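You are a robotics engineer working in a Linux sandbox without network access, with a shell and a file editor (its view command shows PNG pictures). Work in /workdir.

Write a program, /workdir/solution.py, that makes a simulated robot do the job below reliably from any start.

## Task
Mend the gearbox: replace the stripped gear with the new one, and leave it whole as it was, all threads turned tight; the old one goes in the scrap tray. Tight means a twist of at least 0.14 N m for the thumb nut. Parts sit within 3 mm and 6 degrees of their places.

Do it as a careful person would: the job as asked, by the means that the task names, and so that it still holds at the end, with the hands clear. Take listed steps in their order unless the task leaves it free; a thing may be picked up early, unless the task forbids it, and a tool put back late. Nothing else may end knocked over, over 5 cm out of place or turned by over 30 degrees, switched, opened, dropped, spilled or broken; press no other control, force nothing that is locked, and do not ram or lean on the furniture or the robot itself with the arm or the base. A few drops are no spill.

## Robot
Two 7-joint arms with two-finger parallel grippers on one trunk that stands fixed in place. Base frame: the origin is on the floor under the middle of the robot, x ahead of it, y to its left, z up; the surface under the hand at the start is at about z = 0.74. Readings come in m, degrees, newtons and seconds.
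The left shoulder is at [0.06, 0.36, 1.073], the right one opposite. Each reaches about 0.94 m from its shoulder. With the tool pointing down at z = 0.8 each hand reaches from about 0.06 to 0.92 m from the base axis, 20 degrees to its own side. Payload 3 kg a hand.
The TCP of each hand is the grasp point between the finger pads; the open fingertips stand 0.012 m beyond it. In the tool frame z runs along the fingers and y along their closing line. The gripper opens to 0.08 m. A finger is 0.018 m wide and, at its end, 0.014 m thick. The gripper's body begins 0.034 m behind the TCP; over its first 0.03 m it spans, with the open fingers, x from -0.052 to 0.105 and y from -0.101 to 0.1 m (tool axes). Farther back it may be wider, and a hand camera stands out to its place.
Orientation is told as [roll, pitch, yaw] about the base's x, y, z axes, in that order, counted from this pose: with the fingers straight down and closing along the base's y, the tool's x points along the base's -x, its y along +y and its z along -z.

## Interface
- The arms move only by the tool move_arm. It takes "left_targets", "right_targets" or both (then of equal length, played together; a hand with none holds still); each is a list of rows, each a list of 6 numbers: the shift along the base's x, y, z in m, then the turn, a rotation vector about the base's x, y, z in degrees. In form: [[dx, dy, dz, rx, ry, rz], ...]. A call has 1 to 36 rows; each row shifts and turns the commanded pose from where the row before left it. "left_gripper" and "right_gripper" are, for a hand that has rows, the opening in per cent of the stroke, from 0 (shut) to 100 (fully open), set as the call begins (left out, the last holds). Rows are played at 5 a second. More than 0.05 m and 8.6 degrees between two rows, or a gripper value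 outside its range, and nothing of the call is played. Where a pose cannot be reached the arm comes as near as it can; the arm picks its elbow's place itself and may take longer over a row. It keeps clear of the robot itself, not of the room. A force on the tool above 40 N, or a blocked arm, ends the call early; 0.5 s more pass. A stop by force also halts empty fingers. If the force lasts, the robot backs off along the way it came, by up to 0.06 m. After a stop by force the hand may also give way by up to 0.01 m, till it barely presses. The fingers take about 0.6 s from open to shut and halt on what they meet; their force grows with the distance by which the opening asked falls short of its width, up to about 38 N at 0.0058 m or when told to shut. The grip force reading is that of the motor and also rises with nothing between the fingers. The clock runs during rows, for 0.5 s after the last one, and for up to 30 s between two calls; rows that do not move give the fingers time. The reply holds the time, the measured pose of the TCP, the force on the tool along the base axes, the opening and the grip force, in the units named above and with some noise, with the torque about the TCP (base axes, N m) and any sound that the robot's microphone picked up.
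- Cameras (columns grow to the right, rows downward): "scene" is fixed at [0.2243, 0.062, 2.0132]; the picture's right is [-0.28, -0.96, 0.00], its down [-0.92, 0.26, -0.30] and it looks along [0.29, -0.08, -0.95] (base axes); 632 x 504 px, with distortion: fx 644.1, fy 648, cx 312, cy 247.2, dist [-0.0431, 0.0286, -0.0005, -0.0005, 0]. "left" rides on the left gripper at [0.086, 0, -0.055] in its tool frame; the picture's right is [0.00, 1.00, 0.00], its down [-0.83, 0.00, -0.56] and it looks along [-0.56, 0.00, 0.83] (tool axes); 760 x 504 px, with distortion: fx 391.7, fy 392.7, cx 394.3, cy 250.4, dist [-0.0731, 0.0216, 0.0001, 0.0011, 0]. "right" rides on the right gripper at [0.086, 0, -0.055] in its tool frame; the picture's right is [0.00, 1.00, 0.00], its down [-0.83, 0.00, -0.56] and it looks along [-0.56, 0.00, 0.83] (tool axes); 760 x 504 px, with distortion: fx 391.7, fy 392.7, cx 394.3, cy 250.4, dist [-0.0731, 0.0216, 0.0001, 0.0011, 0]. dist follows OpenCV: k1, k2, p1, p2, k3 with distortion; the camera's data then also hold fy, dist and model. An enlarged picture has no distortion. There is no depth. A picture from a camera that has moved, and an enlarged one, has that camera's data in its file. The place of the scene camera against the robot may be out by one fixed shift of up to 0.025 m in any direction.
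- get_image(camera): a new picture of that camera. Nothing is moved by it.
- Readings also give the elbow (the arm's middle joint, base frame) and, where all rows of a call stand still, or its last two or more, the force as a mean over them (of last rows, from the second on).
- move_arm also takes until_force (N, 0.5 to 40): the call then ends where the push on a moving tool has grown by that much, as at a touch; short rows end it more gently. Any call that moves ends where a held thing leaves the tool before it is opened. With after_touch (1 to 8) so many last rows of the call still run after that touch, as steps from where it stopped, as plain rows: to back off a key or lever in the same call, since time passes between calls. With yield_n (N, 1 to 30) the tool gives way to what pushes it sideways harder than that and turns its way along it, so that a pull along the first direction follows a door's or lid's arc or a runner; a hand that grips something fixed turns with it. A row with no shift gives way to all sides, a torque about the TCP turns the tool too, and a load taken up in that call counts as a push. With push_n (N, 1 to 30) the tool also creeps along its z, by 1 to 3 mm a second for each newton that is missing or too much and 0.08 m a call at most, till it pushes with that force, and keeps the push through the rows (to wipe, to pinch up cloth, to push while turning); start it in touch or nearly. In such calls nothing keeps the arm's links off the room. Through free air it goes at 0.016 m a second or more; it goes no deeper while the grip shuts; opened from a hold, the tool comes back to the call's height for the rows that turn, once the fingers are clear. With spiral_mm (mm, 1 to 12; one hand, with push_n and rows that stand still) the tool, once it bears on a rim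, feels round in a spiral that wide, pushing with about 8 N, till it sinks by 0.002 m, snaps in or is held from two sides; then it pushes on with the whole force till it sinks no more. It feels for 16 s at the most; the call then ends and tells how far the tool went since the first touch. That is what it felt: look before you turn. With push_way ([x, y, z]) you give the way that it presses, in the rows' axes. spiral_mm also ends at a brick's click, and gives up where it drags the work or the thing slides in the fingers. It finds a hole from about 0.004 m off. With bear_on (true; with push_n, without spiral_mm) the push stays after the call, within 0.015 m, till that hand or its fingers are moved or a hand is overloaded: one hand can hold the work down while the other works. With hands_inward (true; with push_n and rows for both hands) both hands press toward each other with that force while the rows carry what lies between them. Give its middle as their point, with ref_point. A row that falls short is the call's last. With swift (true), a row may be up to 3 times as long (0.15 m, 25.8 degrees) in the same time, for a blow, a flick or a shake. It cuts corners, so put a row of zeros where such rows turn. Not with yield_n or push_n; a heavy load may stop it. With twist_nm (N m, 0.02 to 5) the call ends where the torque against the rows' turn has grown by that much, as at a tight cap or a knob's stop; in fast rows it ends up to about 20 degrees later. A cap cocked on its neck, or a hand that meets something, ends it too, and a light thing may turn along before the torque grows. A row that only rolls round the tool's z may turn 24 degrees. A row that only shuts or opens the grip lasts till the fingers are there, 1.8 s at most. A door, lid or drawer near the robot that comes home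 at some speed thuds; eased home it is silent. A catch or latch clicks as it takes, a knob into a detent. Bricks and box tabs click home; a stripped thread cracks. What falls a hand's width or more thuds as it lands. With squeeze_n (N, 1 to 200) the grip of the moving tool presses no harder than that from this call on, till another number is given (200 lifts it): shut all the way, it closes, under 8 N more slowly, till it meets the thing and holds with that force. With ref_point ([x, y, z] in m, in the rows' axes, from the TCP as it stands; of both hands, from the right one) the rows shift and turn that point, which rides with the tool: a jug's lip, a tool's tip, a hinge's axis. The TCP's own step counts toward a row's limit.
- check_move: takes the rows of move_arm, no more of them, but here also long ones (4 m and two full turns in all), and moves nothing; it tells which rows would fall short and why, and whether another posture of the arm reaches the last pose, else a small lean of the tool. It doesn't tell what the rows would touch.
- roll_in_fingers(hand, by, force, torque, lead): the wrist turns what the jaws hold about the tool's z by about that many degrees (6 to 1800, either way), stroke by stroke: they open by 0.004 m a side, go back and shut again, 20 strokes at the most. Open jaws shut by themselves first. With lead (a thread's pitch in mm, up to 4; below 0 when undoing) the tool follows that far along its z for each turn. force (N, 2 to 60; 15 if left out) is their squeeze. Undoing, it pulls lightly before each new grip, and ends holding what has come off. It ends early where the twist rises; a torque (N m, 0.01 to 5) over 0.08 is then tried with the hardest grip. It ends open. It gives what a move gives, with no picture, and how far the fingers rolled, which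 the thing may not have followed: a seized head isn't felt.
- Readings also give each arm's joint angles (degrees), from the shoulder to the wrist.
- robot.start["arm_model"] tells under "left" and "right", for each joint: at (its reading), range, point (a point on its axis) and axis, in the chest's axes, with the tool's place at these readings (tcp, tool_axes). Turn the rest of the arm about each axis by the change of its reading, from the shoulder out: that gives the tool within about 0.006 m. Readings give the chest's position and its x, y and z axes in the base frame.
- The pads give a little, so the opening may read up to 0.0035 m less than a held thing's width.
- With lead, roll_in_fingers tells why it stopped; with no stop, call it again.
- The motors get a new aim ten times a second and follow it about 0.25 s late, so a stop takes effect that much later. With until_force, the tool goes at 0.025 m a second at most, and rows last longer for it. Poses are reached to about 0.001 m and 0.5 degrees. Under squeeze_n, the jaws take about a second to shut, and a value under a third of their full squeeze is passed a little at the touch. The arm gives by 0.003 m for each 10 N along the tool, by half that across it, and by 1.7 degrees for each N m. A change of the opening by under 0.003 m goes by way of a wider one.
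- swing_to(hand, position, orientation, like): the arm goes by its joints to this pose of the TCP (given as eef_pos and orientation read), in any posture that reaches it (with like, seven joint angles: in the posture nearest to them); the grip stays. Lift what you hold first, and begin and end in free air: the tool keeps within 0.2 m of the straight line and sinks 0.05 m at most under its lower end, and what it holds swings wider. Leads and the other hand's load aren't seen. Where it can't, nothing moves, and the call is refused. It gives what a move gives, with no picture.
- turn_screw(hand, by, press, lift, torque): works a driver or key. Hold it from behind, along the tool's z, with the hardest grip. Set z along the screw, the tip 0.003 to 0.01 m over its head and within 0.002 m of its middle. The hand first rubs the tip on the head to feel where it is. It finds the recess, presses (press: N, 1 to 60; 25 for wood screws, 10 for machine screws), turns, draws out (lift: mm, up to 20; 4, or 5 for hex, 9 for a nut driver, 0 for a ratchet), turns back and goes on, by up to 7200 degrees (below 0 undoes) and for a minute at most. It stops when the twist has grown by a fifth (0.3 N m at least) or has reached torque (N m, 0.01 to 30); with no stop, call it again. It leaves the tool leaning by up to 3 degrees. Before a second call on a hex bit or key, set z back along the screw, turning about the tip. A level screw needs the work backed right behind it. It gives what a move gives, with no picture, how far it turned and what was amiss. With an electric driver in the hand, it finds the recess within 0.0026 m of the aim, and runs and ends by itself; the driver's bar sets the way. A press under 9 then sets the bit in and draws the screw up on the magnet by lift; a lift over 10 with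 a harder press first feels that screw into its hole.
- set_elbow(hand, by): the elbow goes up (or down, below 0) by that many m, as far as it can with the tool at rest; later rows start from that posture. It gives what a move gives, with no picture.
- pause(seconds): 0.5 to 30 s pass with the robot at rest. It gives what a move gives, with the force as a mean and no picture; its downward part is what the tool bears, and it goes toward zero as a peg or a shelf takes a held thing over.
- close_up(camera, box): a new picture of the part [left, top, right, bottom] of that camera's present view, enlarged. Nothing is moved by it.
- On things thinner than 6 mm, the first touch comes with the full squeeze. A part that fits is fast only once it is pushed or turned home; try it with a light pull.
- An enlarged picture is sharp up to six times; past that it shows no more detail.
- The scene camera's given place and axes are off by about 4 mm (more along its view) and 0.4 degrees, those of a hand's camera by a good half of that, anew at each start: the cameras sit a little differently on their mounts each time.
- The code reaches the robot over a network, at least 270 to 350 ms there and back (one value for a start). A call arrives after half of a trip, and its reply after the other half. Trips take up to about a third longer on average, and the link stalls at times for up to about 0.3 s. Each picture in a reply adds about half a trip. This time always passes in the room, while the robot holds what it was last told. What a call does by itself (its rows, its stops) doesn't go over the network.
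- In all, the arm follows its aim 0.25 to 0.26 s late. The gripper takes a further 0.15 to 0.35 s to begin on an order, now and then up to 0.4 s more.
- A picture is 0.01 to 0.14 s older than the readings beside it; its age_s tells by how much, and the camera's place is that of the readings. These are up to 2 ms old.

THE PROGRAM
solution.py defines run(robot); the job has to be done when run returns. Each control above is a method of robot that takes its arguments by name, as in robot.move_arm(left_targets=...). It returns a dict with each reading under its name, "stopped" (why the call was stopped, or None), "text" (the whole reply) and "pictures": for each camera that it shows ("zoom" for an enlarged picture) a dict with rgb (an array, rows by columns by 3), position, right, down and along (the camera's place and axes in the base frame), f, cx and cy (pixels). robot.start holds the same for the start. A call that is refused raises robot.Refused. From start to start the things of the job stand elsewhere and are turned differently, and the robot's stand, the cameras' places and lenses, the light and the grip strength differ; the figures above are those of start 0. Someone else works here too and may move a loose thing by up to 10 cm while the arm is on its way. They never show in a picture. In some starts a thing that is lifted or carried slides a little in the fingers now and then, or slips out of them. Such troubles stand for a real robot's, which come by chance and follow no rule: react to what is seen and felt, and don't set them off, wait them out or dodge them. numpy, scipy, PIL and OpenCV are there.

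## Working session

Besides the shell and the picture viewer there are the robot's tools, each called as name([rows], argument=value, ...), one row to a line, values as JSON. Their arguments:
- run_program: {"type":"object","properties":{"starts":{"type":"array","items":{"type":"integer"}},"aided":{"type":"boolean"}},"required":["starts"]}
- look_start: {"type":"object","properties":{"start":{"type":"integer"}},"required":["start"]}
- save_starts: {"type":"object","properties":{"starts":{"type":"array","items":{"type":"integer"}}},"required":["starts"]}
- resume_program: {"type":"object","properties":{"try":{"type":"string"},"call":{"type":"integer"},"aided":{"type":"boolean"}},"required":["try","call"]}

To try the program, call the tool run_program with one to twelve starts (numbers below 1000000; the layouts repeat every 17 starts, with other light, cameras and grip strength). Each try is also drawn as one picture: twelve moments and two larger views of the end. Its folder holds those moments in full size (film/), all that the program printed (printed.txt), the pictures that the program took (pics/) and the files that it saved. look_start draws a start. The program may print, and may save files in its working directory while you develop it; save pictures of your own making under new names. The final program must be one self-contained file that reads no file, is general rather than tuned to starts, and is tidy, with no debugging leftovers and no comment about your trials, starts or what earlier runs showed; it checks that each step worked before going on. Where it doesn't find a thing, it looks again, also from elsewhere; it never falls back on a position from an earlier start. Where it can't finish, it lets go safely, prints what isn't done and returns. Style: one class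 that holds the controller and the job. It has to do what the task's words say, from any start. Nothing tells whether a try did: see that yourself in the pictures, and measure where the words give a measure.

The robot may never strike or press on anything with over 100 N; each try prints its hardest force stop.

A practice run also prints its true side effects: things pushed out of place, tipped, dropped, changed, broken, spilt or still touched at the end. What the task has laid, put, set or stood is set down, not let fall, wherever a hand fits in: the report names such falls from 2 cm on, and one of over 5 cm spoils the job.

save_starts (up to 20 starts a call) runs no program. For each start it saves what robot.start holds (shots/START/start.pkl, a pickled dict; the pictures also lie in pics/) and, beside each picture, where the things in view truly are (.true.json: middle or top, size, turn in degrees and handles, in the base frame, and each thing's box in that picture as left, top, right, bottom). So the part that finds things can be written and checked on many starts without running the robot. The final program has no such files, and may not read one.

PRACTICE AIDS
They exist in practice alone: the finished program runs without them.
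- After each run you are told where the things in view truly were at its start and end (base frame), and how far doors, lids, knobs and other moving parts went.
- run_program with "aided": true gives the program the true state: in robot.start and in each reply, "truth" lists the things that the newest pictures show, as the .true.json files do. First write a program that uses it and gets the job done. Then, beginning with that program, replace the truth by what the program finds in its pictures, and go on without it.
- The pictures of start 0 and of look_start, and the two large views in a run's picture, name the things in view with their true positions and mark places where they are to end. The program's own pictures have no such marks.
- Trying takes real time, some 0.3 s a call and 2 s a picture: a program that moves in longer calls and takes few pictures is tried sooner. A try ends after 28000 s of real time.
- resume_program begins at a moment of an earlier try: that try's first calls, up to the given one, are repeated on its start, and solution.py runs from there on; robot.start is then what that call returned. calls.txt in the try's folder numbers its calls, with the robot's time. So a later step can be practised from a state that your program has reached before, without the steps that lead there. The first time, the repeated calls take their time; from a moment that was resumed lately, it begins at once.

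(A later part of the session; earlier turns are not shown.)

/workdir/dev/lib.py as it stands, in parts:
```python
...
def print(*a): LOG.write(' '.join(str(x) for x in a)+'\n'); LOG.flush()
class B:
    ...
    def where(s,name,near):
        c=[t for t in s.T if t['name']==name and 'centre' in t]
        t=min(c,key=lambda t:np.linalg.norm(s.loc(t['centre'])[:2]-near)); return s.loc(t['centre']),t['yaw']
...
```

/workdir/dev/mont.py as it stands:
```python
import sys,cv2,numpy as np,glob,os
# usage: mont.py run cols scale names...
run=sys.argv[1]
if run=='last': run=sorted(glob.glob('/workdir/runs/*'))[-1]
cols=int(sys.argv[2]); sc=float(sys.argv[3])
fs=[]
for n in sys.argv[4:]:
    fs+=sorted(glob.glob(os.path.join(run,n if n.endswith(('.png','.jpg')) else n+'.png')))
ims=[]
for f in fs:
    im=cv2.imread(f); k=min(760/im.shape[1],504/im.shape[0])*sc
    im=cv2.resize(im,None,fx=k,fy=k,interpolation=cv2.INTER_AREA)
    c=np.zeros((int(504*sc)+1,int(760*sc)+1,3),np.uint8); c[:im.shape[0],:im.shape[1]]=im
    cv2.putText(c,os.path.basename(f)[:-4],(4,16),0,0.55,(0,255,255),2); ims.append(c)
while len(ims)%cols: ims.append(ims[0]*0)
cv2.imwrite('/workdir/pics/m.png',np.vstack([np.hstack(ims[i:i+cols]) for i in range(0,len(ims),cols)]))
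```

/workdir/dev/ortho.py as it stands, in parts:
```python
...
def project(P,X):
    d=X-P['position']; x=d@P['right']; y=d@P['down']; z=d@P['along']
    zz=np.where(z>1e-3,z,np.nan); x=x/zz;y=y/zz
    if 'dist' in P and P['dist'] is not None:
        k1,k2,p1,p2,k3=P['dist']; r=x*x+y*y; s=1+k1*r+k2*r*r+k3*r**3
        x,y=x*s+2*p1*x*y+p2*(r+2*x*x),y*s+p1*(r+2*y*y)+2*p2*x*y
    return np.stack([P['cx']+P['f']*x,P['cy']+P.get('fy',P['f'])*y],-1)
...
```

run_program(starts=[0,3,4,5,9,14], aided=true)

```text
start 0: the program ran to its end; ended at 47 s after 31 calls; force stops 0; side effects: none; picture: runs/012_start0/film.png
truly, at the start (base frame, m): new gear middle [0.725, -0.149, 0.749], turned 80.0 degrees; blue gear middle [0.675, -0.001, 0.792], turned -103.0 degrees; output gear middle [0.668, -0.033, 0.81], turned -103.0 degrees; red bridge middle [0.675, -0.001, 0.81], turned -103.0 degrees; thumb nut middle [0.695, 0.089, 0.822], turned -103.0 degrees; thumb nut middle [0.655, -0.091, 0.822], turned -103.0 degrees; round horn middle [0.668, -0.033, 0.826], turned -103.0 degrees; stripped gear middle [0.682, 0.031, 0.781], turned -103.0 degrees; scrap tray top [0.531, 0.032, 0.744], turned 157.0 degrees; lithium cell middle [0.555, -0.375, 0.778], turned -103.0 degrees; lithium cell middle [0.516, -0.366, 0.778], turned -103.0 degrees; lithium cell middle [0.477, -0.357, 0.778], turned -103.0 degrees; lithium cell middle [0.544, -0.421, 0.778], turned -103.0 degrees; silver thumb nut middle [0.66, -0.387, 0.746], turned -103.0 degrees; lithium cell middle [0.438, -0.348, 0.778], turned -103.0 degrees; lithium cell middle [0.466, -0.404, 0.778], turned -103.0 degrees
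truly, at the end (base frame, m): new gear middle [0.725, -0.149, 0.749], turned 80.0 degrees; spacer sleeve middle [0.682, 0.031, 0.796], turned -103.0 degrees; blue gear middle [0.675, -0.001, 0.792], turned -103.0 degrees; output gear middle [0.668, -0.033, 0.81], turned -103.0 degrees; red bridge middle [0.675, -0.001, 0.81], turned -103.0 degrees; thumb nut middle [0.695, 0.089, 0.822], turned -103.0 degrees; thumb nut middle [0.655, -0.091, 0.822], turned -103.0 degrees; round horn middle [0.668, -0.033, 0.826], turned -103.0 degrees; stripped gear middle [0.682, 0.031, 0.781], turned -103.0 degrees; scrap tray top [0.531, 0.032, 0.744], turned 157.0 degrees; lithium cell middle [0.438, -0.348, 0.778], turned -103.0 degrees; lithium cell middle [0.477, -0.357, 0.778], turned -103.0 degrees; lithium cell middle [0.427, -0.395, 0.778], turned -103.0 degrees; lithium cell middle [0.516, -0.366, 0.778], turned -103.0 degrees; lithium cell middle [0.466, -0.404, 0.778], turned -103.0 degrees; lithium cell middle [0.555, -0.375, 0.778], turned -103.0 degrees

start 3: the program ran to its end; ended at 49 s after 31 calls; force stops 0; side effects: none; picture: runs/012_start3/film.png
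truly, at the start (base frame, m): new gear middle [0.628, -0.137, 0.749], turned -129.0 degrees; spacer sleeve middle [0.782, 0.082, 0.796], turned -103.0 degrees; blue gear middle [0.775, 0.049, 0.792], turned -103.0 degrees; output gear middle [0.768, 0.017, 0.81], turned -103.0 degrees; red bridge middle [0.775, 0.049, 0.81], turned -103.0 degrees; thumb nut middle [0.795, 0.139, 0.822], turned -103.0 degrees; thumb nut middle [0.755, -0.04, 0.822], turned -103.0 degrees; round horn middle [0.768, 0.017, 0.826], turned -103.0 degrees; stripped gear middle [0.782, 0.082, 0.781], turned -103.0 degrees; scrap tray top [0.669, 0.057, 0.744], turned 116.0 degrees; lithium cell middle [0.538, -0.298, 0.778], turned -103.0 degrees; lithium cell middle [0.577, -0.307, 0.778], turned -103.0 degrees; lithium cell middle [0.527, -0.345, 0.778], turned -103.0 degrees; lithium cell middle [0.616, -0.316, 0.778], turned -103.0 degrees; lithium cell middle [0.566, -0.354, 0.778], turned -103.0 degrees; lithium cell middle [0.655, -0.324, 0.778], turned -103.0 degrees
truly, at the end (base frame, m): new gear middle [0.628, -0.137, 0.749], turned -129.0 degrees; spacer sleeve middle [0.782, 0.082, 0.796], turned -103.0 degrees; blue gear middle [0.775, 0.049, 0.792], turned -103.0 degrees; output gear middle [0.768, 0.017, 0.81], turned -103.0 degrees; red bridge middle [0.775, 0.049, 0.81], turned -103.0 degrees; thumb nut middle [0.795, 0.139, 0.822], turned -103.0 degrees; thumb nut middle [0.755, -0.04, 0.822], turned -103.0 degrees; round horn middle [0.768, 0.017, 0.826], turned -103.0 degrees; stripped gear middle [0.782, 0.082, 0.781], turned -103.0 degrees; scrap tray top [0.669, 0.057, 0.744], turned 116.0 degrees; lithium cell middle [0.538, -0.298, 0.778], turned -103.0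 degrees; lithium cell middle [0.577, -0.307, 0.778], turned -103.0 degrees; lithium cell middle [0.527, -0.345, 0.778], turned -103.0 degrees; lithium cell middle [0.616, -0.316, 0.778], turned -103.0 degrees; lithium cell middle [0.566, -0.354, 0.778], turned -103.0 degrees; lithium cell middle [0.655, -0.324, 0.778], turned -103.0 degrees

start 4: the program ran to its end; ended at 49 s after 31 calls; force stops 0; side effects: none; picture: runs/012_start4/film.png
truly, at the start (base frame, m): new gear middle [0.774, -0.191, 0.749], turned -65.0 degrees; blue gear middle [0.725, -0.051, 0.792], turned -103.0 degrees; output gear middle [0.718, -0.083, 0.81], turned -103.0 degrees; red bridge middle [0.725, -0.051, 0.81], turned -103.0 degrees; thumb nut middle [0.745, 0.039, 0.822], turned -103.0 degrees; thumb nut middle [0.705, -0.14, 0.822], turned -103.0 degrees; round horn middle [0.718, -0.083, 0.826], turned -103.0 degrees; stripped gear middle [0.732, -0.018, 0.781], turned -103.0 degrees; scrap tray top [0.585, -0.052, 0.744], turned -148.0 degrees; lithium cell middle [0.527, -0.407, 0.778], turned -103.0 degrees; lithium cell middle [0.488, -0.398, 0.778], turned -103.0 degrees; lithium cell middle [0.566, -0.416, 0.778], turned -103.0 degrees; lithium cell middle [0.605, -0.424, 0.778], turned -103.0 degrees; lithium cell middle [0.516, -0.454, 0.778], turned -103.0 degrees; lithium cell middle [0.477, -0.445, 0.778], turned -103.0 degrees; lithium cell middle [0.555, -0.462, 0.778], turned -103.0 degrees
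truly, at the end (base frame, m): new gear middle [0.774, -0.191, 0.749], turned -65.0 degrees; spacer sleeve middle [0.732, -0.018, 0.796], turned -103.0 degrees; blue gear middle [0.725, -0.051, 0.792], turned -103.0 degrees; output gear middle [0.718, -0.083, 0.81], turned -103.0 degrees; red bridge middle [0.725, -0.051, 0.81], turned -103.0 degrees; thumb nut middle [0.745, 0.039, 0.822], turned -103.0 degrees; thumb nut middle [0.705, -0.14, 0.822], turned -103.0 degrees; round horn middle [0.718, -0.083, 0.826], turned -103.0 degrees; stripped gear middle [0.732, -0.018, 0.781], turned -103.0 degrees; scrap tray top [0.585, -0.052, 0.744], turned -148.0 degrees; lithium cell middle [0.488, -0.398, 0.778], turned -103.0 degrees; lithium cell middle [0.527, -0.407, 0.778], turned -103.0 degrees; motor driver module middle [0.67, 0.355, 0.76], turned -13.0 degrees; lithium cell middle [0.477, -0.445, 0.778], turned -103.0 degrees; lithium cell middle [0.566, -0.416, 0.778], turned -103.0 degrees; lithium cell middle [0.516, -0.454, 0.778], turned -103.0 degrees

start 5: the program ran to its end; ended at 54 s after 31 calls; force stops 0; side effects: none; picture: runs/012_start5/film.png
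truly, at the start (base frame, m): new gear middle [0.612, -0.339, 0.749], turned 13.0 degrees; blue gear middle [0.625, -0.101, 0.792], turned -103.0 degrees; output gear middle [0.618, -0.133, 0.81], turned -103.0 degrees; red bridge middle [0.625, -0.101, 0.81], turned -103.0 degrees; thumb nut middle [0.645, -0.011, 0.822], turned -103.0 degrees; thumb nut middle [0.605, -0.191, 0.822], turned -103.0 degrees; round horn middle [0.618, -0.133, 0.826], turned -103.0 degrees; stripped gear middle [0.632, -0.069, 0.781], turned -103.0 degrees; scrap tray top [0.489, -0.046, 0.744], turned -48.0 degrees; lithium cell middle [0.505, -0.475, 0.778], turned -103.0 degrees; lithium cell middle [0.466, -0.466, 0.778], turned -103.0 degrees; lithium cell middle [0.427, -0.457, 0.778], turned -103.0 degrees; lithium cell middle [0.494, -0.521, 0.778], turned -103.0 degrees; lithium cell middle [0.388, -0.448, 0.778], turned -103.0 degrees; lithium cell middle [0.455, -0.513, 0.778], turned -103.0 degrees; lithium cell middle [0.416, -0.504, 0.778], turned -103.0 degrees
truly, at the end (base frame, m): new gear middle [0.612, -0.339, 0.749], turned 13.0 degrees; spacer sleeve middle [0.632, -0.069, 0.796], turned -103.0 degrees; blue gear middle [0.625, -0.101, 0.792], turned -103.0 degrees; output gear middle [0.618, -0.133, 0.81], turned -103.0 degrees; red bridge middle [0.625, -0.101, 0.81], turned -103.0 degrees; thumb nut middle [0.645, -0.011, 0.822], turned -103.0 degrees; thumb nut middle [0.605, -0.191, 0.822], turned -103.0 degrees; round horn middle [0.618, -0.133, 0.826], turned -103.0 degrees; stripped gear middle [0.632, -0.069, 0.781], turned -103.0 degrees; scrap tray top [0.489, -0.046, 0.744], turned -48.0 degrees; lithium cell middle [0.388, -0.448, 0.778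], turned -103.0 degrees; lithium cell middle [0.427, -0.457, 0.778], turned -103.0 degrees; lithium cell middle [0.377, -0.495, 0.778], turned -103.0 degrees; lithium cell middle [0.466, -0.466, 0.778], turned -103.0 degrees; lithium cell middle [0.416, -0.504, 0.778], turned -103.0 degrees; lithium cell middle [0.505, -0.475, 0.778], turned -103.0 degrees

start 9: the program ran to its end; ended at 51 s after 31 calls; force stops 0; side effects: none; picture: runs/012_start9/film.png
truly, at the start (base frame, m): new gear middle [0.675, -0.131, 0.749], turned 21.0 degrees; blue gear middle [0.775, -0.001, 0.792], turned -103.0 degrees; output gear middle [0.768, -0.033, 0.81], turned -103.0 degrees; red bridge middle [0.775, -0.001, 0.81], turned -103.0 degrees; thumb nut middle [0.795, 0.089, 0.822], turned -103.0 degrees; thumb nut middle [0.755, -0.09, 0.822], turned -103.0 degrees; round horn middle [0.768, -0.033, 0.826], turned -103.0 degrees; stripped gear middle [0.782, 0.032, 0.781], turned -103.0 degrees; scrap tray top [0.812, 0.187, 0.744], turned -118.0 degrees; lithium cell middle [0.616, -0.366, 0.778], turned -103.0 degrees; lithium cell middle [0.577, -0.357, 0.778], turned -103.0 degrees; lithium cell middle [0.655, -0.374, 0.778], turned -103.0 degrees; lithium cell middle [0.538, -0.348, 0.778], turned -103.0 degrees; lithium cell middle [0.605, -0.412, 0.778], turned -103.0 degrees; lithium cell middle [0.566, -0.404, 0.778], turned -103.0 degrees; lithium cell middle [0.644, -0.421, 0.778], turned -103.0 degrees
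truly, at the end (base frame, m): new gear middle [0.675, -0.131, 0.749], turned 21.0 degrees; spacer sleeve middle [0.782, 0.032, 0.796], turned -103.0 degrees; blue gear middle [0.775, -0.001, 0.792], turned -103.0 degrees; output gear middle [0.768, -0.033, 0.81], turned -103.0 degrees; red bridge middle [0.775, -0.001, 0.81], turned -103.0 degrees; thumb nut middle [0.795, 0.089, 0.822], turned -103.0 degrees; thumb nut middle [0.755, -0.09, 0.822], turned -103.0 degrees; round horn middle [0.768, -0.033, 0.826], turned -103.0 degrees; stripped gear middle [0.782, 0.032, 0.781], turned -103.0 degrees; scrap tray top [0.812, 0.187, 0.744], turned -118.0 degrees; lithium cell middle [0.538, -0.348, 0.778], turned -103.0 degrees; lithium cell middle [0.577, -0.357, 0.778], turned -103.0 degrees; lithium cell middle [0.527, -0.395, 0.778], turned -103.0 degrees; lithium cell middle [0.616, -0.366, 0.778], turned -103.0 degrees; lithium cell middle [0.566, -0.404, 0.778], turned -103.0 degrees; red fuse middle [0.78, 0.392, 0.758], turned -13.0 degrees

start 14: the program ran to its end; ended at 48 s after 31 calls; force stops 0; side effects: none; picture: runs/012_start14/film.png
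truly, at the start (base frame, m): new gear middle [0.785, -0.112, 0.749], turned -84.0 degrees; blue gear middle [0.725, -0.001, 0.792], turned -103.0 degrees; output gear middle [0.718, -0.033, 0.81], turned -103.0 degrees; red bridge middle [0.725, -0.001, 0.81], turned -103.0 degrees; thumb nut middle [0.745, 0.089, 0.822], turned -103.0 degrees; thumb nut middle [0.705, -0.091, 0.822], turned -103.0 degrees; round horn middle [0.718, -0.033, 0.826], turned -103.0 degrees; stripped gear middle [0.732, 0.031, 0.781], turned -103.0 degrees; scrap tray top [0.617, 0.028, 0.744], turned -78.0 degrees; lithium cell middle [0.605, -0.375, 0.778], turned -103.0 degrees; lithium cell middle [0.566, -0.366, 0.778], turned -103.0 degrees; lithium cell middle [0.527, -0.357, 0.778], turned -103.0 degrees; lithium cell middle [0.594, -0.421, 0.778], turned -103.0 degrees; lithium cell middle [0.555, -0.413, 0.778], turned -103.0 degrees; lithium cell middle [0.488, -0.348, 0.778], turned -103.0 degrees; lithium cell middle [0.516, -0.404, 0.778], turned -103.0 degrees
truly, at the end (base frame, m): new gear middle [0.785, -0.112, 0.749], turned -84.0 degrees; spacer sleeve middle [0.732, 0.031, 0.796], turned -103.0 degrees; blue gear middle [0.725, -0.001, 0.792], turned -103.0 degrees; output gear middle [0.718, -0.033, 0.81], turned -103.0 degrees; red bridge middle [0.725, -0.001, 0.81], turned -103.0 degrees; thumb nut middle [0.745, 0.089, 0.822], turned -103.0 degrees; thumb nut middle [0.705, -0.091, 0.822], turned -103.0 degrees; round horn middle [0.718, -0.033, 0.826], turned -103.0 degrees; stripped gear middle [0.732, 0.031, 0.781], turned -103.0 degrees; scrap tray top [0.617, 0.028, 0.744], turned -78.0 degrees; lithium cell middle [0.488, -0.348, 0.778], turned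 -103.0 degrees; lithium cell middle [0.527, -0.357, 0.778], turned -103.0 degrees; lithium cell middle [0.477, -0.395, 0.778], turned -103.0 degrees; lithium cell middle [0.566, -0.366, 0.778], turned -103.0 degrees; lithium cell middle [0.516, -0.404, 0.778], turned -103.0 degrees; lithium cell middle [0.605, -0.375, 0.778], turned -103.0 degrees
```

```bash
cd /workdir; ls runs; for d in runs/01[2-7]*; do ls -la --time-style=full-iso $d/left_survey.png $d/right_c5.png | awk '{print $7,$9}'; grep -v '^go.* $' $d/log.txt | grep -v truth | cut -c1-200; done
```

```text
002_start0
003_start0
004_start0
005_start0
006_start0
007_start0
008_start0
009_start0
010_start0
011_start0
012_start0
012_start14
012_start3
012_start4
012_start5
012_start9
19:52:33.467015070 runs/012_start0/left_survey.png
19:53:10.787016356 runs/012_start0/right_c5.png
19:52:05.247014097 runs/012_start14/left_survey.png
19:52:46.701487181 runs/012_start14/right_c5.png
19:52:05.291014099 runs/012_start3/left_survey.png
19:52:48.659015594 runs/012_start3/right_c5.png
go 9.2 l [-78.   -7.4 942.9] y-13.1 F[ 0 -1  1] T0.0 w79.7  left hand out of reach, approached as far as the arm can: row 5 (row 5: the arm is stretched; short by 0.011 m and 5.0 degrees)
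go 31.7 r [ 80.9  -5.2 946.1] y-13.2 F[0 0 1] T0.01 w80.0  right hand out of reach, approached as far as the arm can: row 5 (row 5: the arm is stretched; short by 0.006 m and 3.0 degrees)
19:52:07.167014164 runs/012_start4/left_survey.png
19:52:48.475015587 runs/012_start4/right_c5.png
go 9.5 l [-81.9  -3.6 945.7] y-13.0 F[ 0  1 -1] T0.02 w79.9  left hand out of reach, approached as far as the arm can: row 5 (row 5: the arm is stretched; short by 0.005 m and 2.0 degrees)
19:52:34.483015105 runs/012_start5/left_survey.png
19:53:14.311016478 runs/012_start5/right_c5.png
19:52:05.143014094 runs/012_start9/left_survey.png
19:52:47.815015565 runs/012_start9/right_c5.png
go 11.4 l [-75.3 -11.4 940.1] y-13.0 F[1 0 0] T0.02 w79.7  left hand out of reach, approached as far as the arm can: row 5 (row 5: the arm is stretched; short by 0.016 m and 7.0 degrees)
```

```bash
cd /workdir; python3 dev/mont.py runs/012_start4 4 0.55 left_survey right_survey 'right_c*' 'left_c[0234]'
```

```text
(no output)
```

View /workdir/pics/m.png

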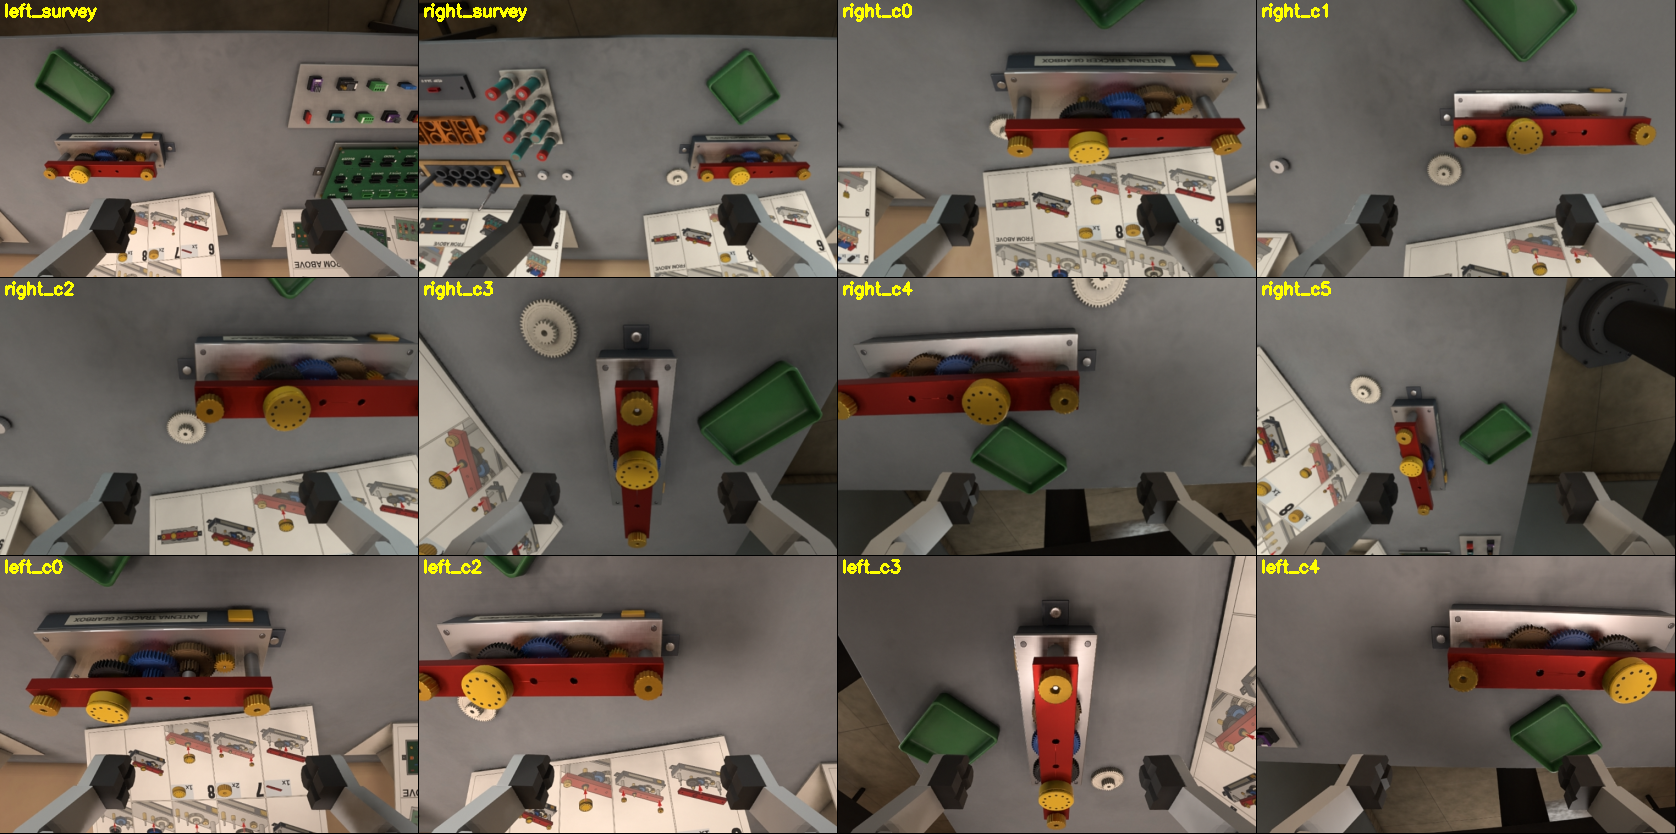

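```bash
mkdir -p /workdir/src; cd /workdir; cat > src/a_head.py <<'EOF'
"""Replace the stripped gear of the gearbox and build the gearbox up again.

The gearbox frame has u along the bridge (toward the horn), v across it (away
from the robot) and z up from the table top.  A part's frame has its origin in
the middle of its underside.  Poses are 4 x 4 matrices; lengths are in metres.
"""
from types import SimpleNamespace as Record

import cv2
import numpy as np
from scipy.optimize import least_squares
from scipy.spatial.transform import Rotation

MM = 0.001
UP = np.array([0.0, 0.0, 1.0])
TOOL_DOWN = np.diag([-1.0, 1.0, -1.0])
TABLE_ABOUT = 0.74
POST = 92 * MM
SHAFT = 33.3 * MM


def shape(colour, drums=(), bores=(), block=None):
    """A part's form from sizes in mm: drums are (radius, foot, top, edge kind), bores are (u, radius, z)."""
    drums = [(r * MM, z0 * MM, z1 * MM, kind) for r, z0, z1, kind in drums]
    block = None if block is None else np.array(block) * MM
    return Record(colour=colour, drums=drums, bores=np.array(bores).reshape(-1, 3) * MM, block=block,
                  radius=drums[0][0] if drums else block[1], height=drums[-1][2] if drums else block[2])


DISC, PINION = (23.1, 0, 8, 'toothed'), (7.9, 8, 18, 'faint')
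SHAPES = {
    'horn': shape('yellow', [(17, 0, 13, 'sharp')]),
    'nut': shape('yellow', [(10.6, 0, 12, 'sharp')], [(0, 2.7, 12)]),
    'bridge': shape('red', block=(104, 15, 12),
                    bores=[(-92, 2.8, 12), (-33.3, 2.8, 12), (0, 2.8, 12), (33.3, 9.5, 12), (92, 2.8, 12)]),
    'output gear': shape('black', [DISC, (8.5, 8, 26, 'sharp'), (5, 26, 36, 'sharp')]),
    'blue gear': shape('blue', [DISC, PINION, (5.5, 18, 21, 'faint')], [(0, 2.8, 21)]),
    'sleeve': shape('grey', [(6, 0, 12.5, 'sharp')], [(0, 2.8, 12.5)]),
    'stripped gear': shape('brown', [DISC, PINION], [(0, 2.8, 18)]),
    'new gear': shape('white', [DISC, PINION], [(0, 2.8, 18)]),
}
HORN_DOTS, HORN_DOT_RING = 12, 12.7 * MM


# ---------------------------------------------------------------- geometry

def turn(axis, degrees):
    return Rotation.from_euler(axis, degrees, degrees=True).as_matrix()


def frame(origin, axes=np.eye(3)):
    pose = np.eye(4)
    pose[:3, :3], pose[:3, 3] = axes, origin
    return pose


def carry(pose, points):
    return np.asarray(points) @ pose[:3, :3].T + pose[:3, 3]


def shifted(pose, by):
    return frame(pose[:3, 3] + by, pose[:3, :3])


def heading(pose):
    """Turn of a frame about the vertical, in degrees, read from its y axis."""
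    return np.degrees(np.arctan2(-pose[0, 1], pose[1, 1]))


def wrap(angle, period=360.0):
    return (angle + period / 2) % period - period / 2


def ring(radius, z, angles):
    return np.stack([radius * np.cos(angles), radius * np.sin(angles), np.full(len(angles), z)], -1)


EOF
cat > src/b_vision.py <<'EOF'
# ---------------------------------------------------------------- pictures

def make_view(picture, mount=np.eye(4)):
    """A picture in logarithmic colours, with its camera's pose corrected by the mount's error."""
    axes = Rotation.from_matrix(np.array([picture['right'], picture['down'], picture['along']]).T).as_matrix()
    given = frame(picture['position'], axes)
    image = np.log(picture['rgb'].astype(np.float32) + 10)
    dist = picture.get('dist')
    lens = np.array([[picture['f'], 0, picture['cx']], [0, picture.get('fy', picture['f']), picture['cy']], [0, 0, 1]])
    return Record(given=given, pose=given @ mount, lens=lens, dist=np.zeros(5) if dist is None else np.array(dist),
                  image=image, blurred={}, blind=np.zeros(image.shape[:2], bool))


def project(view, points, pose=None):
    pose = view.pose if pose is None else pose
    local = (np.asarray(points) - pose[:3, 3]) @ pose[:3, :3]
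    depth = np.maximum(local[..., 2], 1e-3)
    x, y = np.clip(local[..., 0] / depth, -2, 2), np.clip(local[..., 1] / depth, -2, 2)
    k1, k2, p1, p2, k3 = view.dist
    rr = x * x + y * y
    gain = 1 + rr * (k1 + rr * (k2 + rr * k3))
    x, y = x * gain + 2 * p1 * x * y + p2 * (rr + 2 * x * x), y * gain + p1 * (rr + 2 * y * y) + 2 * p2 * x * y
    return np.stack([view.lens[0, 0] * x + view.lens[0, 2], view.lens[1, 1] * y + view.lens[1, 2]], -1)


def cast(view, pixels, z):
    """Where the rays of these pixels meet the level z."""
    flat = cv2.undistortPoints(np.asarray(pixels, float).reshape(-1, 1, 2), view.lens, view.dist).reshape(-1, 2)
    rays = np.c_[flat, np.ones(len(flat))] @ view.pose[:3, :3].T
    eye = view.pose[:3, 3]
    return eye + rays * ((z - eye[2]) / np.minimum(rays[:, 2], -1e-3))[:, None]


def pixels_per_metre(view, point):
    return view.lens[0, 0] / max((point - view.pose[:3, 3]) @ view.pose[:3, 2], 0.03)


def smoothed(view, sigma):
    sigma = round(2 ** (round(2 * np.log2(max(sigma, 0.7))) / 2), 2)
    if sigma not in view.blurred:
        view.blurred[sigma] = cv2.GaussianBlur(view.image, (0, 0), sigma)
    return view.blurred[sigma], sigma


def sample(image, pixels):
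    count = pixels.size // 2
    rows = np.zeros((-(-count // 1024) * 1024, 2), np.float32)
    rows[:count] = pixels.reshape(-1, 2)
    values = cv2.remap(image, rows.reshape(-1, 1024, 2), None, cv2.INTER_LINEAR, borderMode=cv2.BORDER_REPLICATE)
    return values.reshape(len(rows), -1)[:count].reshape(pixels.shape[:-1] + image.shape[2:])


def in_sight(view, pixels):
    height, width = view.blind.shape
    x, y = np.rint(pixels[..., 0]).astype(int), np.rint(pixels[..., 1]).astype(int)
    inside = (x > 2) & (x < width - 3) & (y > 2) & (y < height - 3)
    return inside & ~view.blind[np.clip(y, 0, height - 1), np.clip(x, 0, width - 1)]


def table_colour(view):
    """The picture's usual near-grey colour, which is that of the table."""
    colours = view.image[::6, ::6][~view.blind[::6, ::6]]
    grey = np.ptp(colours, axis=1) < 0.3
    return np.median(colours[grey] if grey.mean() > 0.1 else colours, axis=0)


def likeness(colour, step):
    """From 0 to 1: how well a step in log colours away from the table's fits a colour's name."""
    red, blue, light = step[..., 0] - step[..., 1], step[..., 2] - step[..., 1], step.mean(-1)
    tint = np.hypot(red, blue)
    margins = {'yellow': (-blue - 0.45, red - 0.02, 0.7 - red), 'red': (red - 0.6,),
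               'blue': (blue - red - 0.45, blue - 0.1), 'green': (-red - 0.2, -blue - 0.15),
               'brown': (red - 0.15, -blue - 0.15), 'black': (-light - 0.25, 0.4 - tint),
               'white': (light, 0.35 - tint), 'grey': (0.35 - tint,)}[colour]
    return np.clip(np.min(margins, axis=0) / 0.2 + 0.5, 0, 1)


# ---------------------------------------------------------------- outlines of parts

def hidden(form, points, eye):
    """Which points the form hides from the eye, all in the form's frame."""
    ray = eye - points
    covered = np.zeros(len(points), bool)
    spans = [(z0, z1, r) for r, z0, z1, _ in form.drums] or [(0, form.height, None)]
    for z0, z1, radius in spans:
        rise = np.maximum(ray[:, 2], 1e-6)
        lo, hi = np.maximum((z0 - points[:, 2]) / rise, 0.004), (z1 - points[:, 2]) / rise
        for share in np.linspace(0, 1, 9):
            at = points + ray * (lo + share * (hi - lo))[:, None]
            if radius is None:
                inside = np.all(np.abs(at[:, :2]) < form.block[:2] - 0.2 * MM, axis=1)
            else:
                inside = np.hypot(at[:, 0], at[:, 1]) < radius - 0.2 * MM
            covered |= inside & (hi > lo)
    return covered


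def outline(view, form, pose, others=()):
    """The form's edges that the camera sees: points and tangents in the form's frame, and which are toothed."""
    eye = carry(np.linalg.inv(pose), view.pose[:3, 3])
    points, tangents, toothed = [], [], []

    def add(at, along, kind='sharp'):
        points.append(at)
        tangents.append(np.broadcast_to(along, at.shape))
        toothed.append(np.full(len(at), kind == 'toothed'))

    def circle(radius, z, kind='sharp', u=0.0):
        angles = np.linspace(0, 2 * np.pi, int(np.clip(radius / MM * 4, 20, 48)), endpoint=False)
        add(ring(radius, z, angles) + [u, 0, 0], ring(1, 0, angles + np.pi / 2), kind)

    for radius, z0, z1, kind in form.drums:
        if kind == 'faint':
            continue
        circle(radius, z1, kind)
        if z0 == 0:
            circle(radius, z0, kind)
        spread = np.arccos(min(radius / max(np.hypot(eye[0], eye[1]), 1e-6), 1.0))
        if kind == 'sharp' and spread > 0.5:
            for z in np.linspace(z0, z1, 6)[1:-1]:
                add(ring(radius, z, np.arctan2(eye[1], eye[0]) + np.array([-spread, spread])), UP)
    for u, radius, z in form.bores:
        circle(radius, z, u=u)
    if form.block is not None:
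        length, width, height = form.block
        for side in (-1, 1):
            for z in (0, height):
                add(np.linspace([-length, side * width, z], [length, side * width, z], 34)[1:-1], [1.0, 0, 0])
                add(np.linspace([side * length, -width, z], [side * length, width, z], 14)[1:-1], [0, 1.0, 0])
    points, tangents, toothed = np.vstack(points), np.vstack(tangents), np.concatenate(toothed)
    keep = ~hidden(form, points, eye)
    for other, at in others:
        inverse = np.linalg.inv(at)
        keep &= ~hidden(other, carry(inverse @ pose, points), carry(inverse, view.pose[:3, 3]))
    return points[keep], tangents[keep], toothed[keep]


def across(view, points, tangents):
    """Pixels of edge points, and the unit normals of the edges in the picture."""
    pixels = project(view, points)
    along = project(view, points + tangents * 0.2 * MM) - pixels
    along /= np.maximum(np.linalg.norm(along, axis=-1, keepdims=True), 1e-9)
    return pixels, np.stack([along[:, 1], -along[:, 0]], -1)


def edge_steps(view, pixels, normals, toothed, scale, blur):
    """The colour step across the edge at each pixel (..., edge point, 2)."""
    steps = np.zeros(pixels.shape[:-1], np.float32)
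    for group, width in ((~toothed, blur), (toothed, max(blur, 1.1 * MM))):
        if group.any():
            image, sigma = smoothed(view, width * scale)
            at, off = pixels[..., group, :], normals[group] * sigma
            steps[..., group] = np.linalg.norm(sample(image, at + off) - sample(image, at - off), axis=-1)
    return steps


def match(view, form, pose, shifts, blur, others=()):
    """For each shift of the pose: how well the picture shows the form's edges there, from 0 to 1."""
    points, tangents, toothed = outline(view, form, pose, others)
    if len(points) < 12:
        return np.zeros(len(shifts))
    points = carry(pose, points)
    _, normals = across(view, points, tangents @ pose[:3, :3].T)
    pixels = project(view, points + shifts[:, None])
    steps = edge_steps(view, pixels, normals, toothed, pixels_per_metre(view, pose[:3, 3]), blur)
    seen = in_sight(view, pixels)
    return (seen * steps ** 2 / (steps ** 2 + 0.15 ** 2)).sum(1) / np.maximum(seen.sum(1), 0.6 * len(points))


def fit(view, form, pose, moved, spread, others=(), start=2.0 * MM):
    """Fit the outline to the picture's edges.

    moved(pose, x) is the pose changed by the free values x, which are expected to lie within spread of zero.
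    Returns the fitted pose, x, and the share of the outline that lies on edges.
    """
    spread = np.asarray(spread, float)
    x, share = np.zeros(len(spread)), 0.0
    scale = pixels_per_metre(view, pose[:3, 3])
    for reach in np.geomspace(start, 0.7 * MM, 5):
        now = moved(pose, x)
        points, tangents, toothed = outline(view, form, now, others)
        pixels, normals = across(view, carry(now, points), tangents @ now[:3, :3].T)
        seen = in_sight(view, pixels)
        if seen.sum() < 12:
            return pose, x, 0.0
        points, toothed, pixels, normals = points[seen], toothed[seen], pixels[seen], normals[seen]
        span = np.where(toothed, max(reach, 1.6 * MM), max(reach, 1.5 / scale)) * scale
        grid = np.linspace(-1, 1, 21)
        steps = edge_steps(view, pixels + grid[:, None, None] * (normals * span[:, None]), normals, toothed, scale, 0.25 * MM)
        peaks = (steps[1:-1] >= steps[:-2]) & (steps[1:-1] > steps[2:])
        merit = peaks * np.minimum(steps[1:-1], 0.4) * (1 - 0.6 * grid[1:-1, None] ** 2)
        best, index = merit.argmax(0) + 1, np.arange(len(points))
        before, top, after = steps[best - 1, index], steps[best, index], steps[best + 1, index]
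        offset = (grid[best] + 0.05 * np.clip((after - before) / (2 * top - before - after + 1e-9), -1, 1)) * span
        weight = (merit.max(0) > 0) * top ** 2 / (top ** 2 + 0.1 ** 2)
        slope = np.stack([((project(view, carry(moved(pose, x + 0.01 * d), points)) - pixels) * normals).sum(1) * 100
                          for d in np.diag(spread)], -1)
        noise = 0.4 * span
        change = np.zeros(len(x))
        for _ in range(4):
            miss = (offset - slope @ change) / noise
            trust = weight / (1 + miss ** 2) ** 2 / noise ** 2 / 4
            change = np.linalg.solve(slope.T @ (slope * trust[:, None]) + np.eye(len(x)),
                                     slope.T @ (trust * offset) - x / spread)
        x = x + change * spread
        share = float(np.mean(weight * (np.abs(offset - slope @ change) < 0.55 * span)))
    return moved(pose, x), x, share


def slid(pose, x):
    return shifted(pose, [x[0], x[1], 0])


def slid_and_turned(pose, x):
    return frame(pose[:3, 3] + [x[0], x[1], 0], turn('z', x[2]) @ pose[:3, :3])


def grid_of_shifts(reach, step):
    line = np.arange(-round(reach / step), round(reach / step) + 1) * step
    return np.stack(np.meshgrid(line, line, [0.0]), -1).reshape(-1, 3)


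def settle(view, form, pose, reach, others=()):
    """The level shift within reach that fits best; returns the pose and the share of its outline on edges."""
    shifts = grid_of_shifts(reach, 0.75 * MM)
    pose = shifted(pose, shifts[match(view, form, pose, shifts, 0.5 * MM, others).argmax()])
    pose, _, share = fit(view, form, pose, slid, [3 * MM] * 2, others, 1.2 * MM)
    return pose, share


def horn_dots(view, pose):
    """Centre the horn on its ring of dark dots; returns its pose, turned so that x meets a dot, and their contrast."""
    angles = np.linspace(0, 2 * np.pi, 10 * HORN_DOTS, endpoint=False)
    top = SHAPES['horn'].height
    light = smoothed(view, 0.4 * MM * pixels_per_metre(view, pose[:3, 3]))[0][..., 1].copy()
    wave = np.exp(1j * HORN_DOTS * angles)
    for reach, step in ((2.0 * MM, 0.4 * MM), (0.4 * MM, 0.08 * MM)):
        shifts = grid_of_shifts(reach, step)
        beat = -sample(light, project(view, carry(pose, ring(HORN_DOT_RING, top, angles)) + shifts[:, None])) @ wave
        best = np.abs(beat).argmax()
        pose = shifted(pose, shifts[best])
    phase = np.degrees(np.angle(beat[best])) / HORN_DOTS
    return pose @ frame([0, 0, 0], turn('z', phase)), 2 * np.abs(beat[best]) / len(angles)


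def find_gearbox(view, table):
    """The gearbox frame, from two nuts and a horn in a row on a red bar; None if the picture has no such row."""
    step = smoothed(view, 0.7)[0] - table_colour(view)
    _, _, stats, centres = cv2.connectedComponentsWithStats(((likeness('yellow', step) > 0.5) & ~view.blind).astype(np.uint8))
    spots = cast(view, centres[1:], table + 0.085) if len(centres) > 1 else np.zeros((0, 3))
    sizes = np.array([2 * np.sqrt(area / np.pi) / pixels_per_metre(view, spot) for spot, area in zip(spots, stats[1:, 4])])
    spots = spots[(sizes > 0.012) & (sizes < 0.06)]
    red, best, best_merit = likeness('red', step).astype(np.float32), None, 0.35
    for first in spots:
        for last in spots:
            length = np.linalg.norm(last - first)
            if abs(length - 2 * POST) > 0.02:
                continue
            along = (last - first) / length
            box = frame([*(first + last)[:2] / 2, table], turn('z', np.degrees(np.arctan2(along[1], along[0]))))
            miss = np.linalg.norm(spots - carry(box, [SHAFT, 0, 0.085]), axis=1).min()
            bar = carry(box, np.linspace([-0.075, 0, 0.076], [0.005, 0, 0.076], 20))
            merit = sample(red, project(view, bar)).mean() - miss / 0.03 - abs(length - 2 * POST) / 0.06
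            if merit > best_merit:
                best, best_merit = box, merit
    return best


EOF
cat > dev/v.py <<'EOF'
import sys,pickle,glob,json,time
exec(''.join(open(f).read() for f in sorted(glob.glob('/workdir/src/[ab]_*.py'))))
np.set_printoptions(precision=2,suppress=True,linewidth=170)
def load(f,mount=np.eye(4)):
    P,r=pickle.load(open(f'/workdir/runs/{f}.pkl','rb')); v=make_view(P,mount); v.rgb=P['rgb']; v.r=r; return v
def truebox(i):
    for c in ['scene','left','right']:
        for t in json.load(open(f'/workdir/shots/{i%17}/pics/000_{c}.true.json'))['things']:
            if t['name']=='red bridge': return frame(t['centre'][:2]+[.74],turn('z',-103))
def draw(v,form,pose,size=300,others=(),label='',span=None):
    c=project(v,carry(pose,[0,0,form.height/2])); s=pixels_per_metre(v,pose[:3,3])*(span or (form.radius*1.25+.006 if form.block is None else .115))
    k=size/2/s; A=np.array([[k,0,size/2-k*c[0]],[0,k,size/2-k*c[1]]])
    im=cv2.warpAffine(np.ascontiguousarray(v.rgb[:,:,::-1]),A,(size,size),flags=cv2.INTER_CUBIC)
    im=np.clip(im*(110/max(im.mean(),30)),0,255).astype(np.uint8)
    p,_,_=outline(v,form,pose,others)
    for q in project(v,carry(pose,p))@A[:,:2].T+A[:,2]: cv2.circle(im,(int(q[0]*16),int(q[1]*16)),18,(0,255,0) if form.colour!='green' else (255,0,255),-1,cv2.LINE_AA,4)
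    cv2.putText(im,label,(3,14),0,.42,(0,255,255),1); return im
def sheet(ims,cols,name='m'):
    ims=list(ims)
    while len(ims)%cols: ims.append(ims[0]*0)
    cv2.imwrite(f'/workdir/pics/{name}.png',np.vstack([np.hstack(ims[i:i+cols]) for i in range(0,len(ims),cols)]))
EOF
cat > dev/t2.py <<'EOF'
exec(open('/workdir/dev/v.py').read())
for i in range(17):
    s=pickle.load(open(f'shots/{i}/start.pkl','rb')); T=truebox(i); out=[]
    for c in ('scene','left','right'):
        b=find_gearbox(make_view(s['pictures'][c]),.74)
        out.append('none' if b is None else f"{(b[:2,3]-T[:2,3])*1000} {heading(b)+103:.1f}")
    print(i,*out,sep=' | ')
for i in (0,3,4,5,9,14):
    T=truebox(i); out=[]
    for c in ('left_survey','right_survey','left_c0','right_c0'):
        b=find_gearbox(load(f'012_start{i}/{c}'),.74)
        out.append('none' if b is None else f"{(b[:2,3]-T[:2,3])*1000} {heading(b)+103:.1f}")
    print(i,*out,sep=' | ')
EOF
python3 dev/t2.py
```

```text
0 | [-0.92 11.1 ] -0.4 | [-6.64  2.59] 0.1 | none
1 | [-5.84 11.04] 0.4 | [-4.58  4.85] -0.1 | none
2 | [23.77  6.16] 0.3 | [-0.19 -1.93] 0.2 | [-1.22 -0.75] 0.6
3 | [9.16 7.1 ] 0.1 | [-2.53  0.97] 0.3 | none
4 | [9.16 8.67] -0.4 | [-2.86  0.2 ] 0.2 | [-4.57 -3.05] 0.6
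5 | [6.43 8.47] -0.1 | [-2.16 -3.34] -0.1 | [ 2.06 -5.71] 0.2
6 | [ 9.11 13.01] 0.6 | [-1.21  3.  ] 0.5 | [2.63 5.04] 0.2
7 | [6.04 3.75] 0.6 | none | none
8 | [12.5  -9.94] 0.0 | [-5.23  5.68] 0.6 | none
9 | [14.6  -0.94] 0.1 | [-2.61 -0.28] 0.3 | none
10 | [-6.12 -4.43] 0.4 | [-6.39  1.31] 0.4 | [-8.59 -1.44] 0.8
11 | [ 0.74 -7.99] 0.4 | [-3.14  2.79] 0.6 | none
12 | [-12.52   2.5 ] 0.4 | none | [-4.21 -2.99] 0.5
13 | [ 6.5  13.84] 0.1 | [-4.84  4.95] 0.1 | [-3.53 -3.36] 0.2
14 | [-9.34 -2.66] 0.3 | [-4.69  1.86] 0.1 | [-4.62 -2.82] 0.2
15 | [ 12.24 -10.12] 0.5 | [-2.29  5.68] 0.1 | [-6.36 -2.39] 0.5
16 | [2.73 5.45] 0.2 | none | none
0 | [-7.43  5.54] 0.2 | [-4.19  2.12] 0.4 | [-9.42  5.93] 0.1 | [-5.05  2.2 ] 0.6
3 | [-1.44  0.92] 0.3 | [-6.48 -3.14] 0.7 | [-2.91  2.46] 0.1 | [-5.96 -2.23] 0.9
4 | [-3.21  1.23] 0.2 | [-5.67 -1.14] 0.7 | [-6.13  2.94] 0.2 | [-6.5   0.14] 0.9
5 | [-3.05 -2.87] 0.0 | [-1.37 -6.52] 0.1 | [-3.84 -0.89] -0.2 | [-0.15 -3.53] 0.1
9 | [-3.52  1.3 ] 0.3 | [ 1.28 -0.99] 0.5 | [-5.81  2.52] 0.1 | [-1.89 -2.11] 0.6
14 | [-4.54  3.51] 0.1 | [-6.69 -0.05] 0.5 | [-7.18  4.41] 0.0 | [-8.53  0.48] 0.6
```

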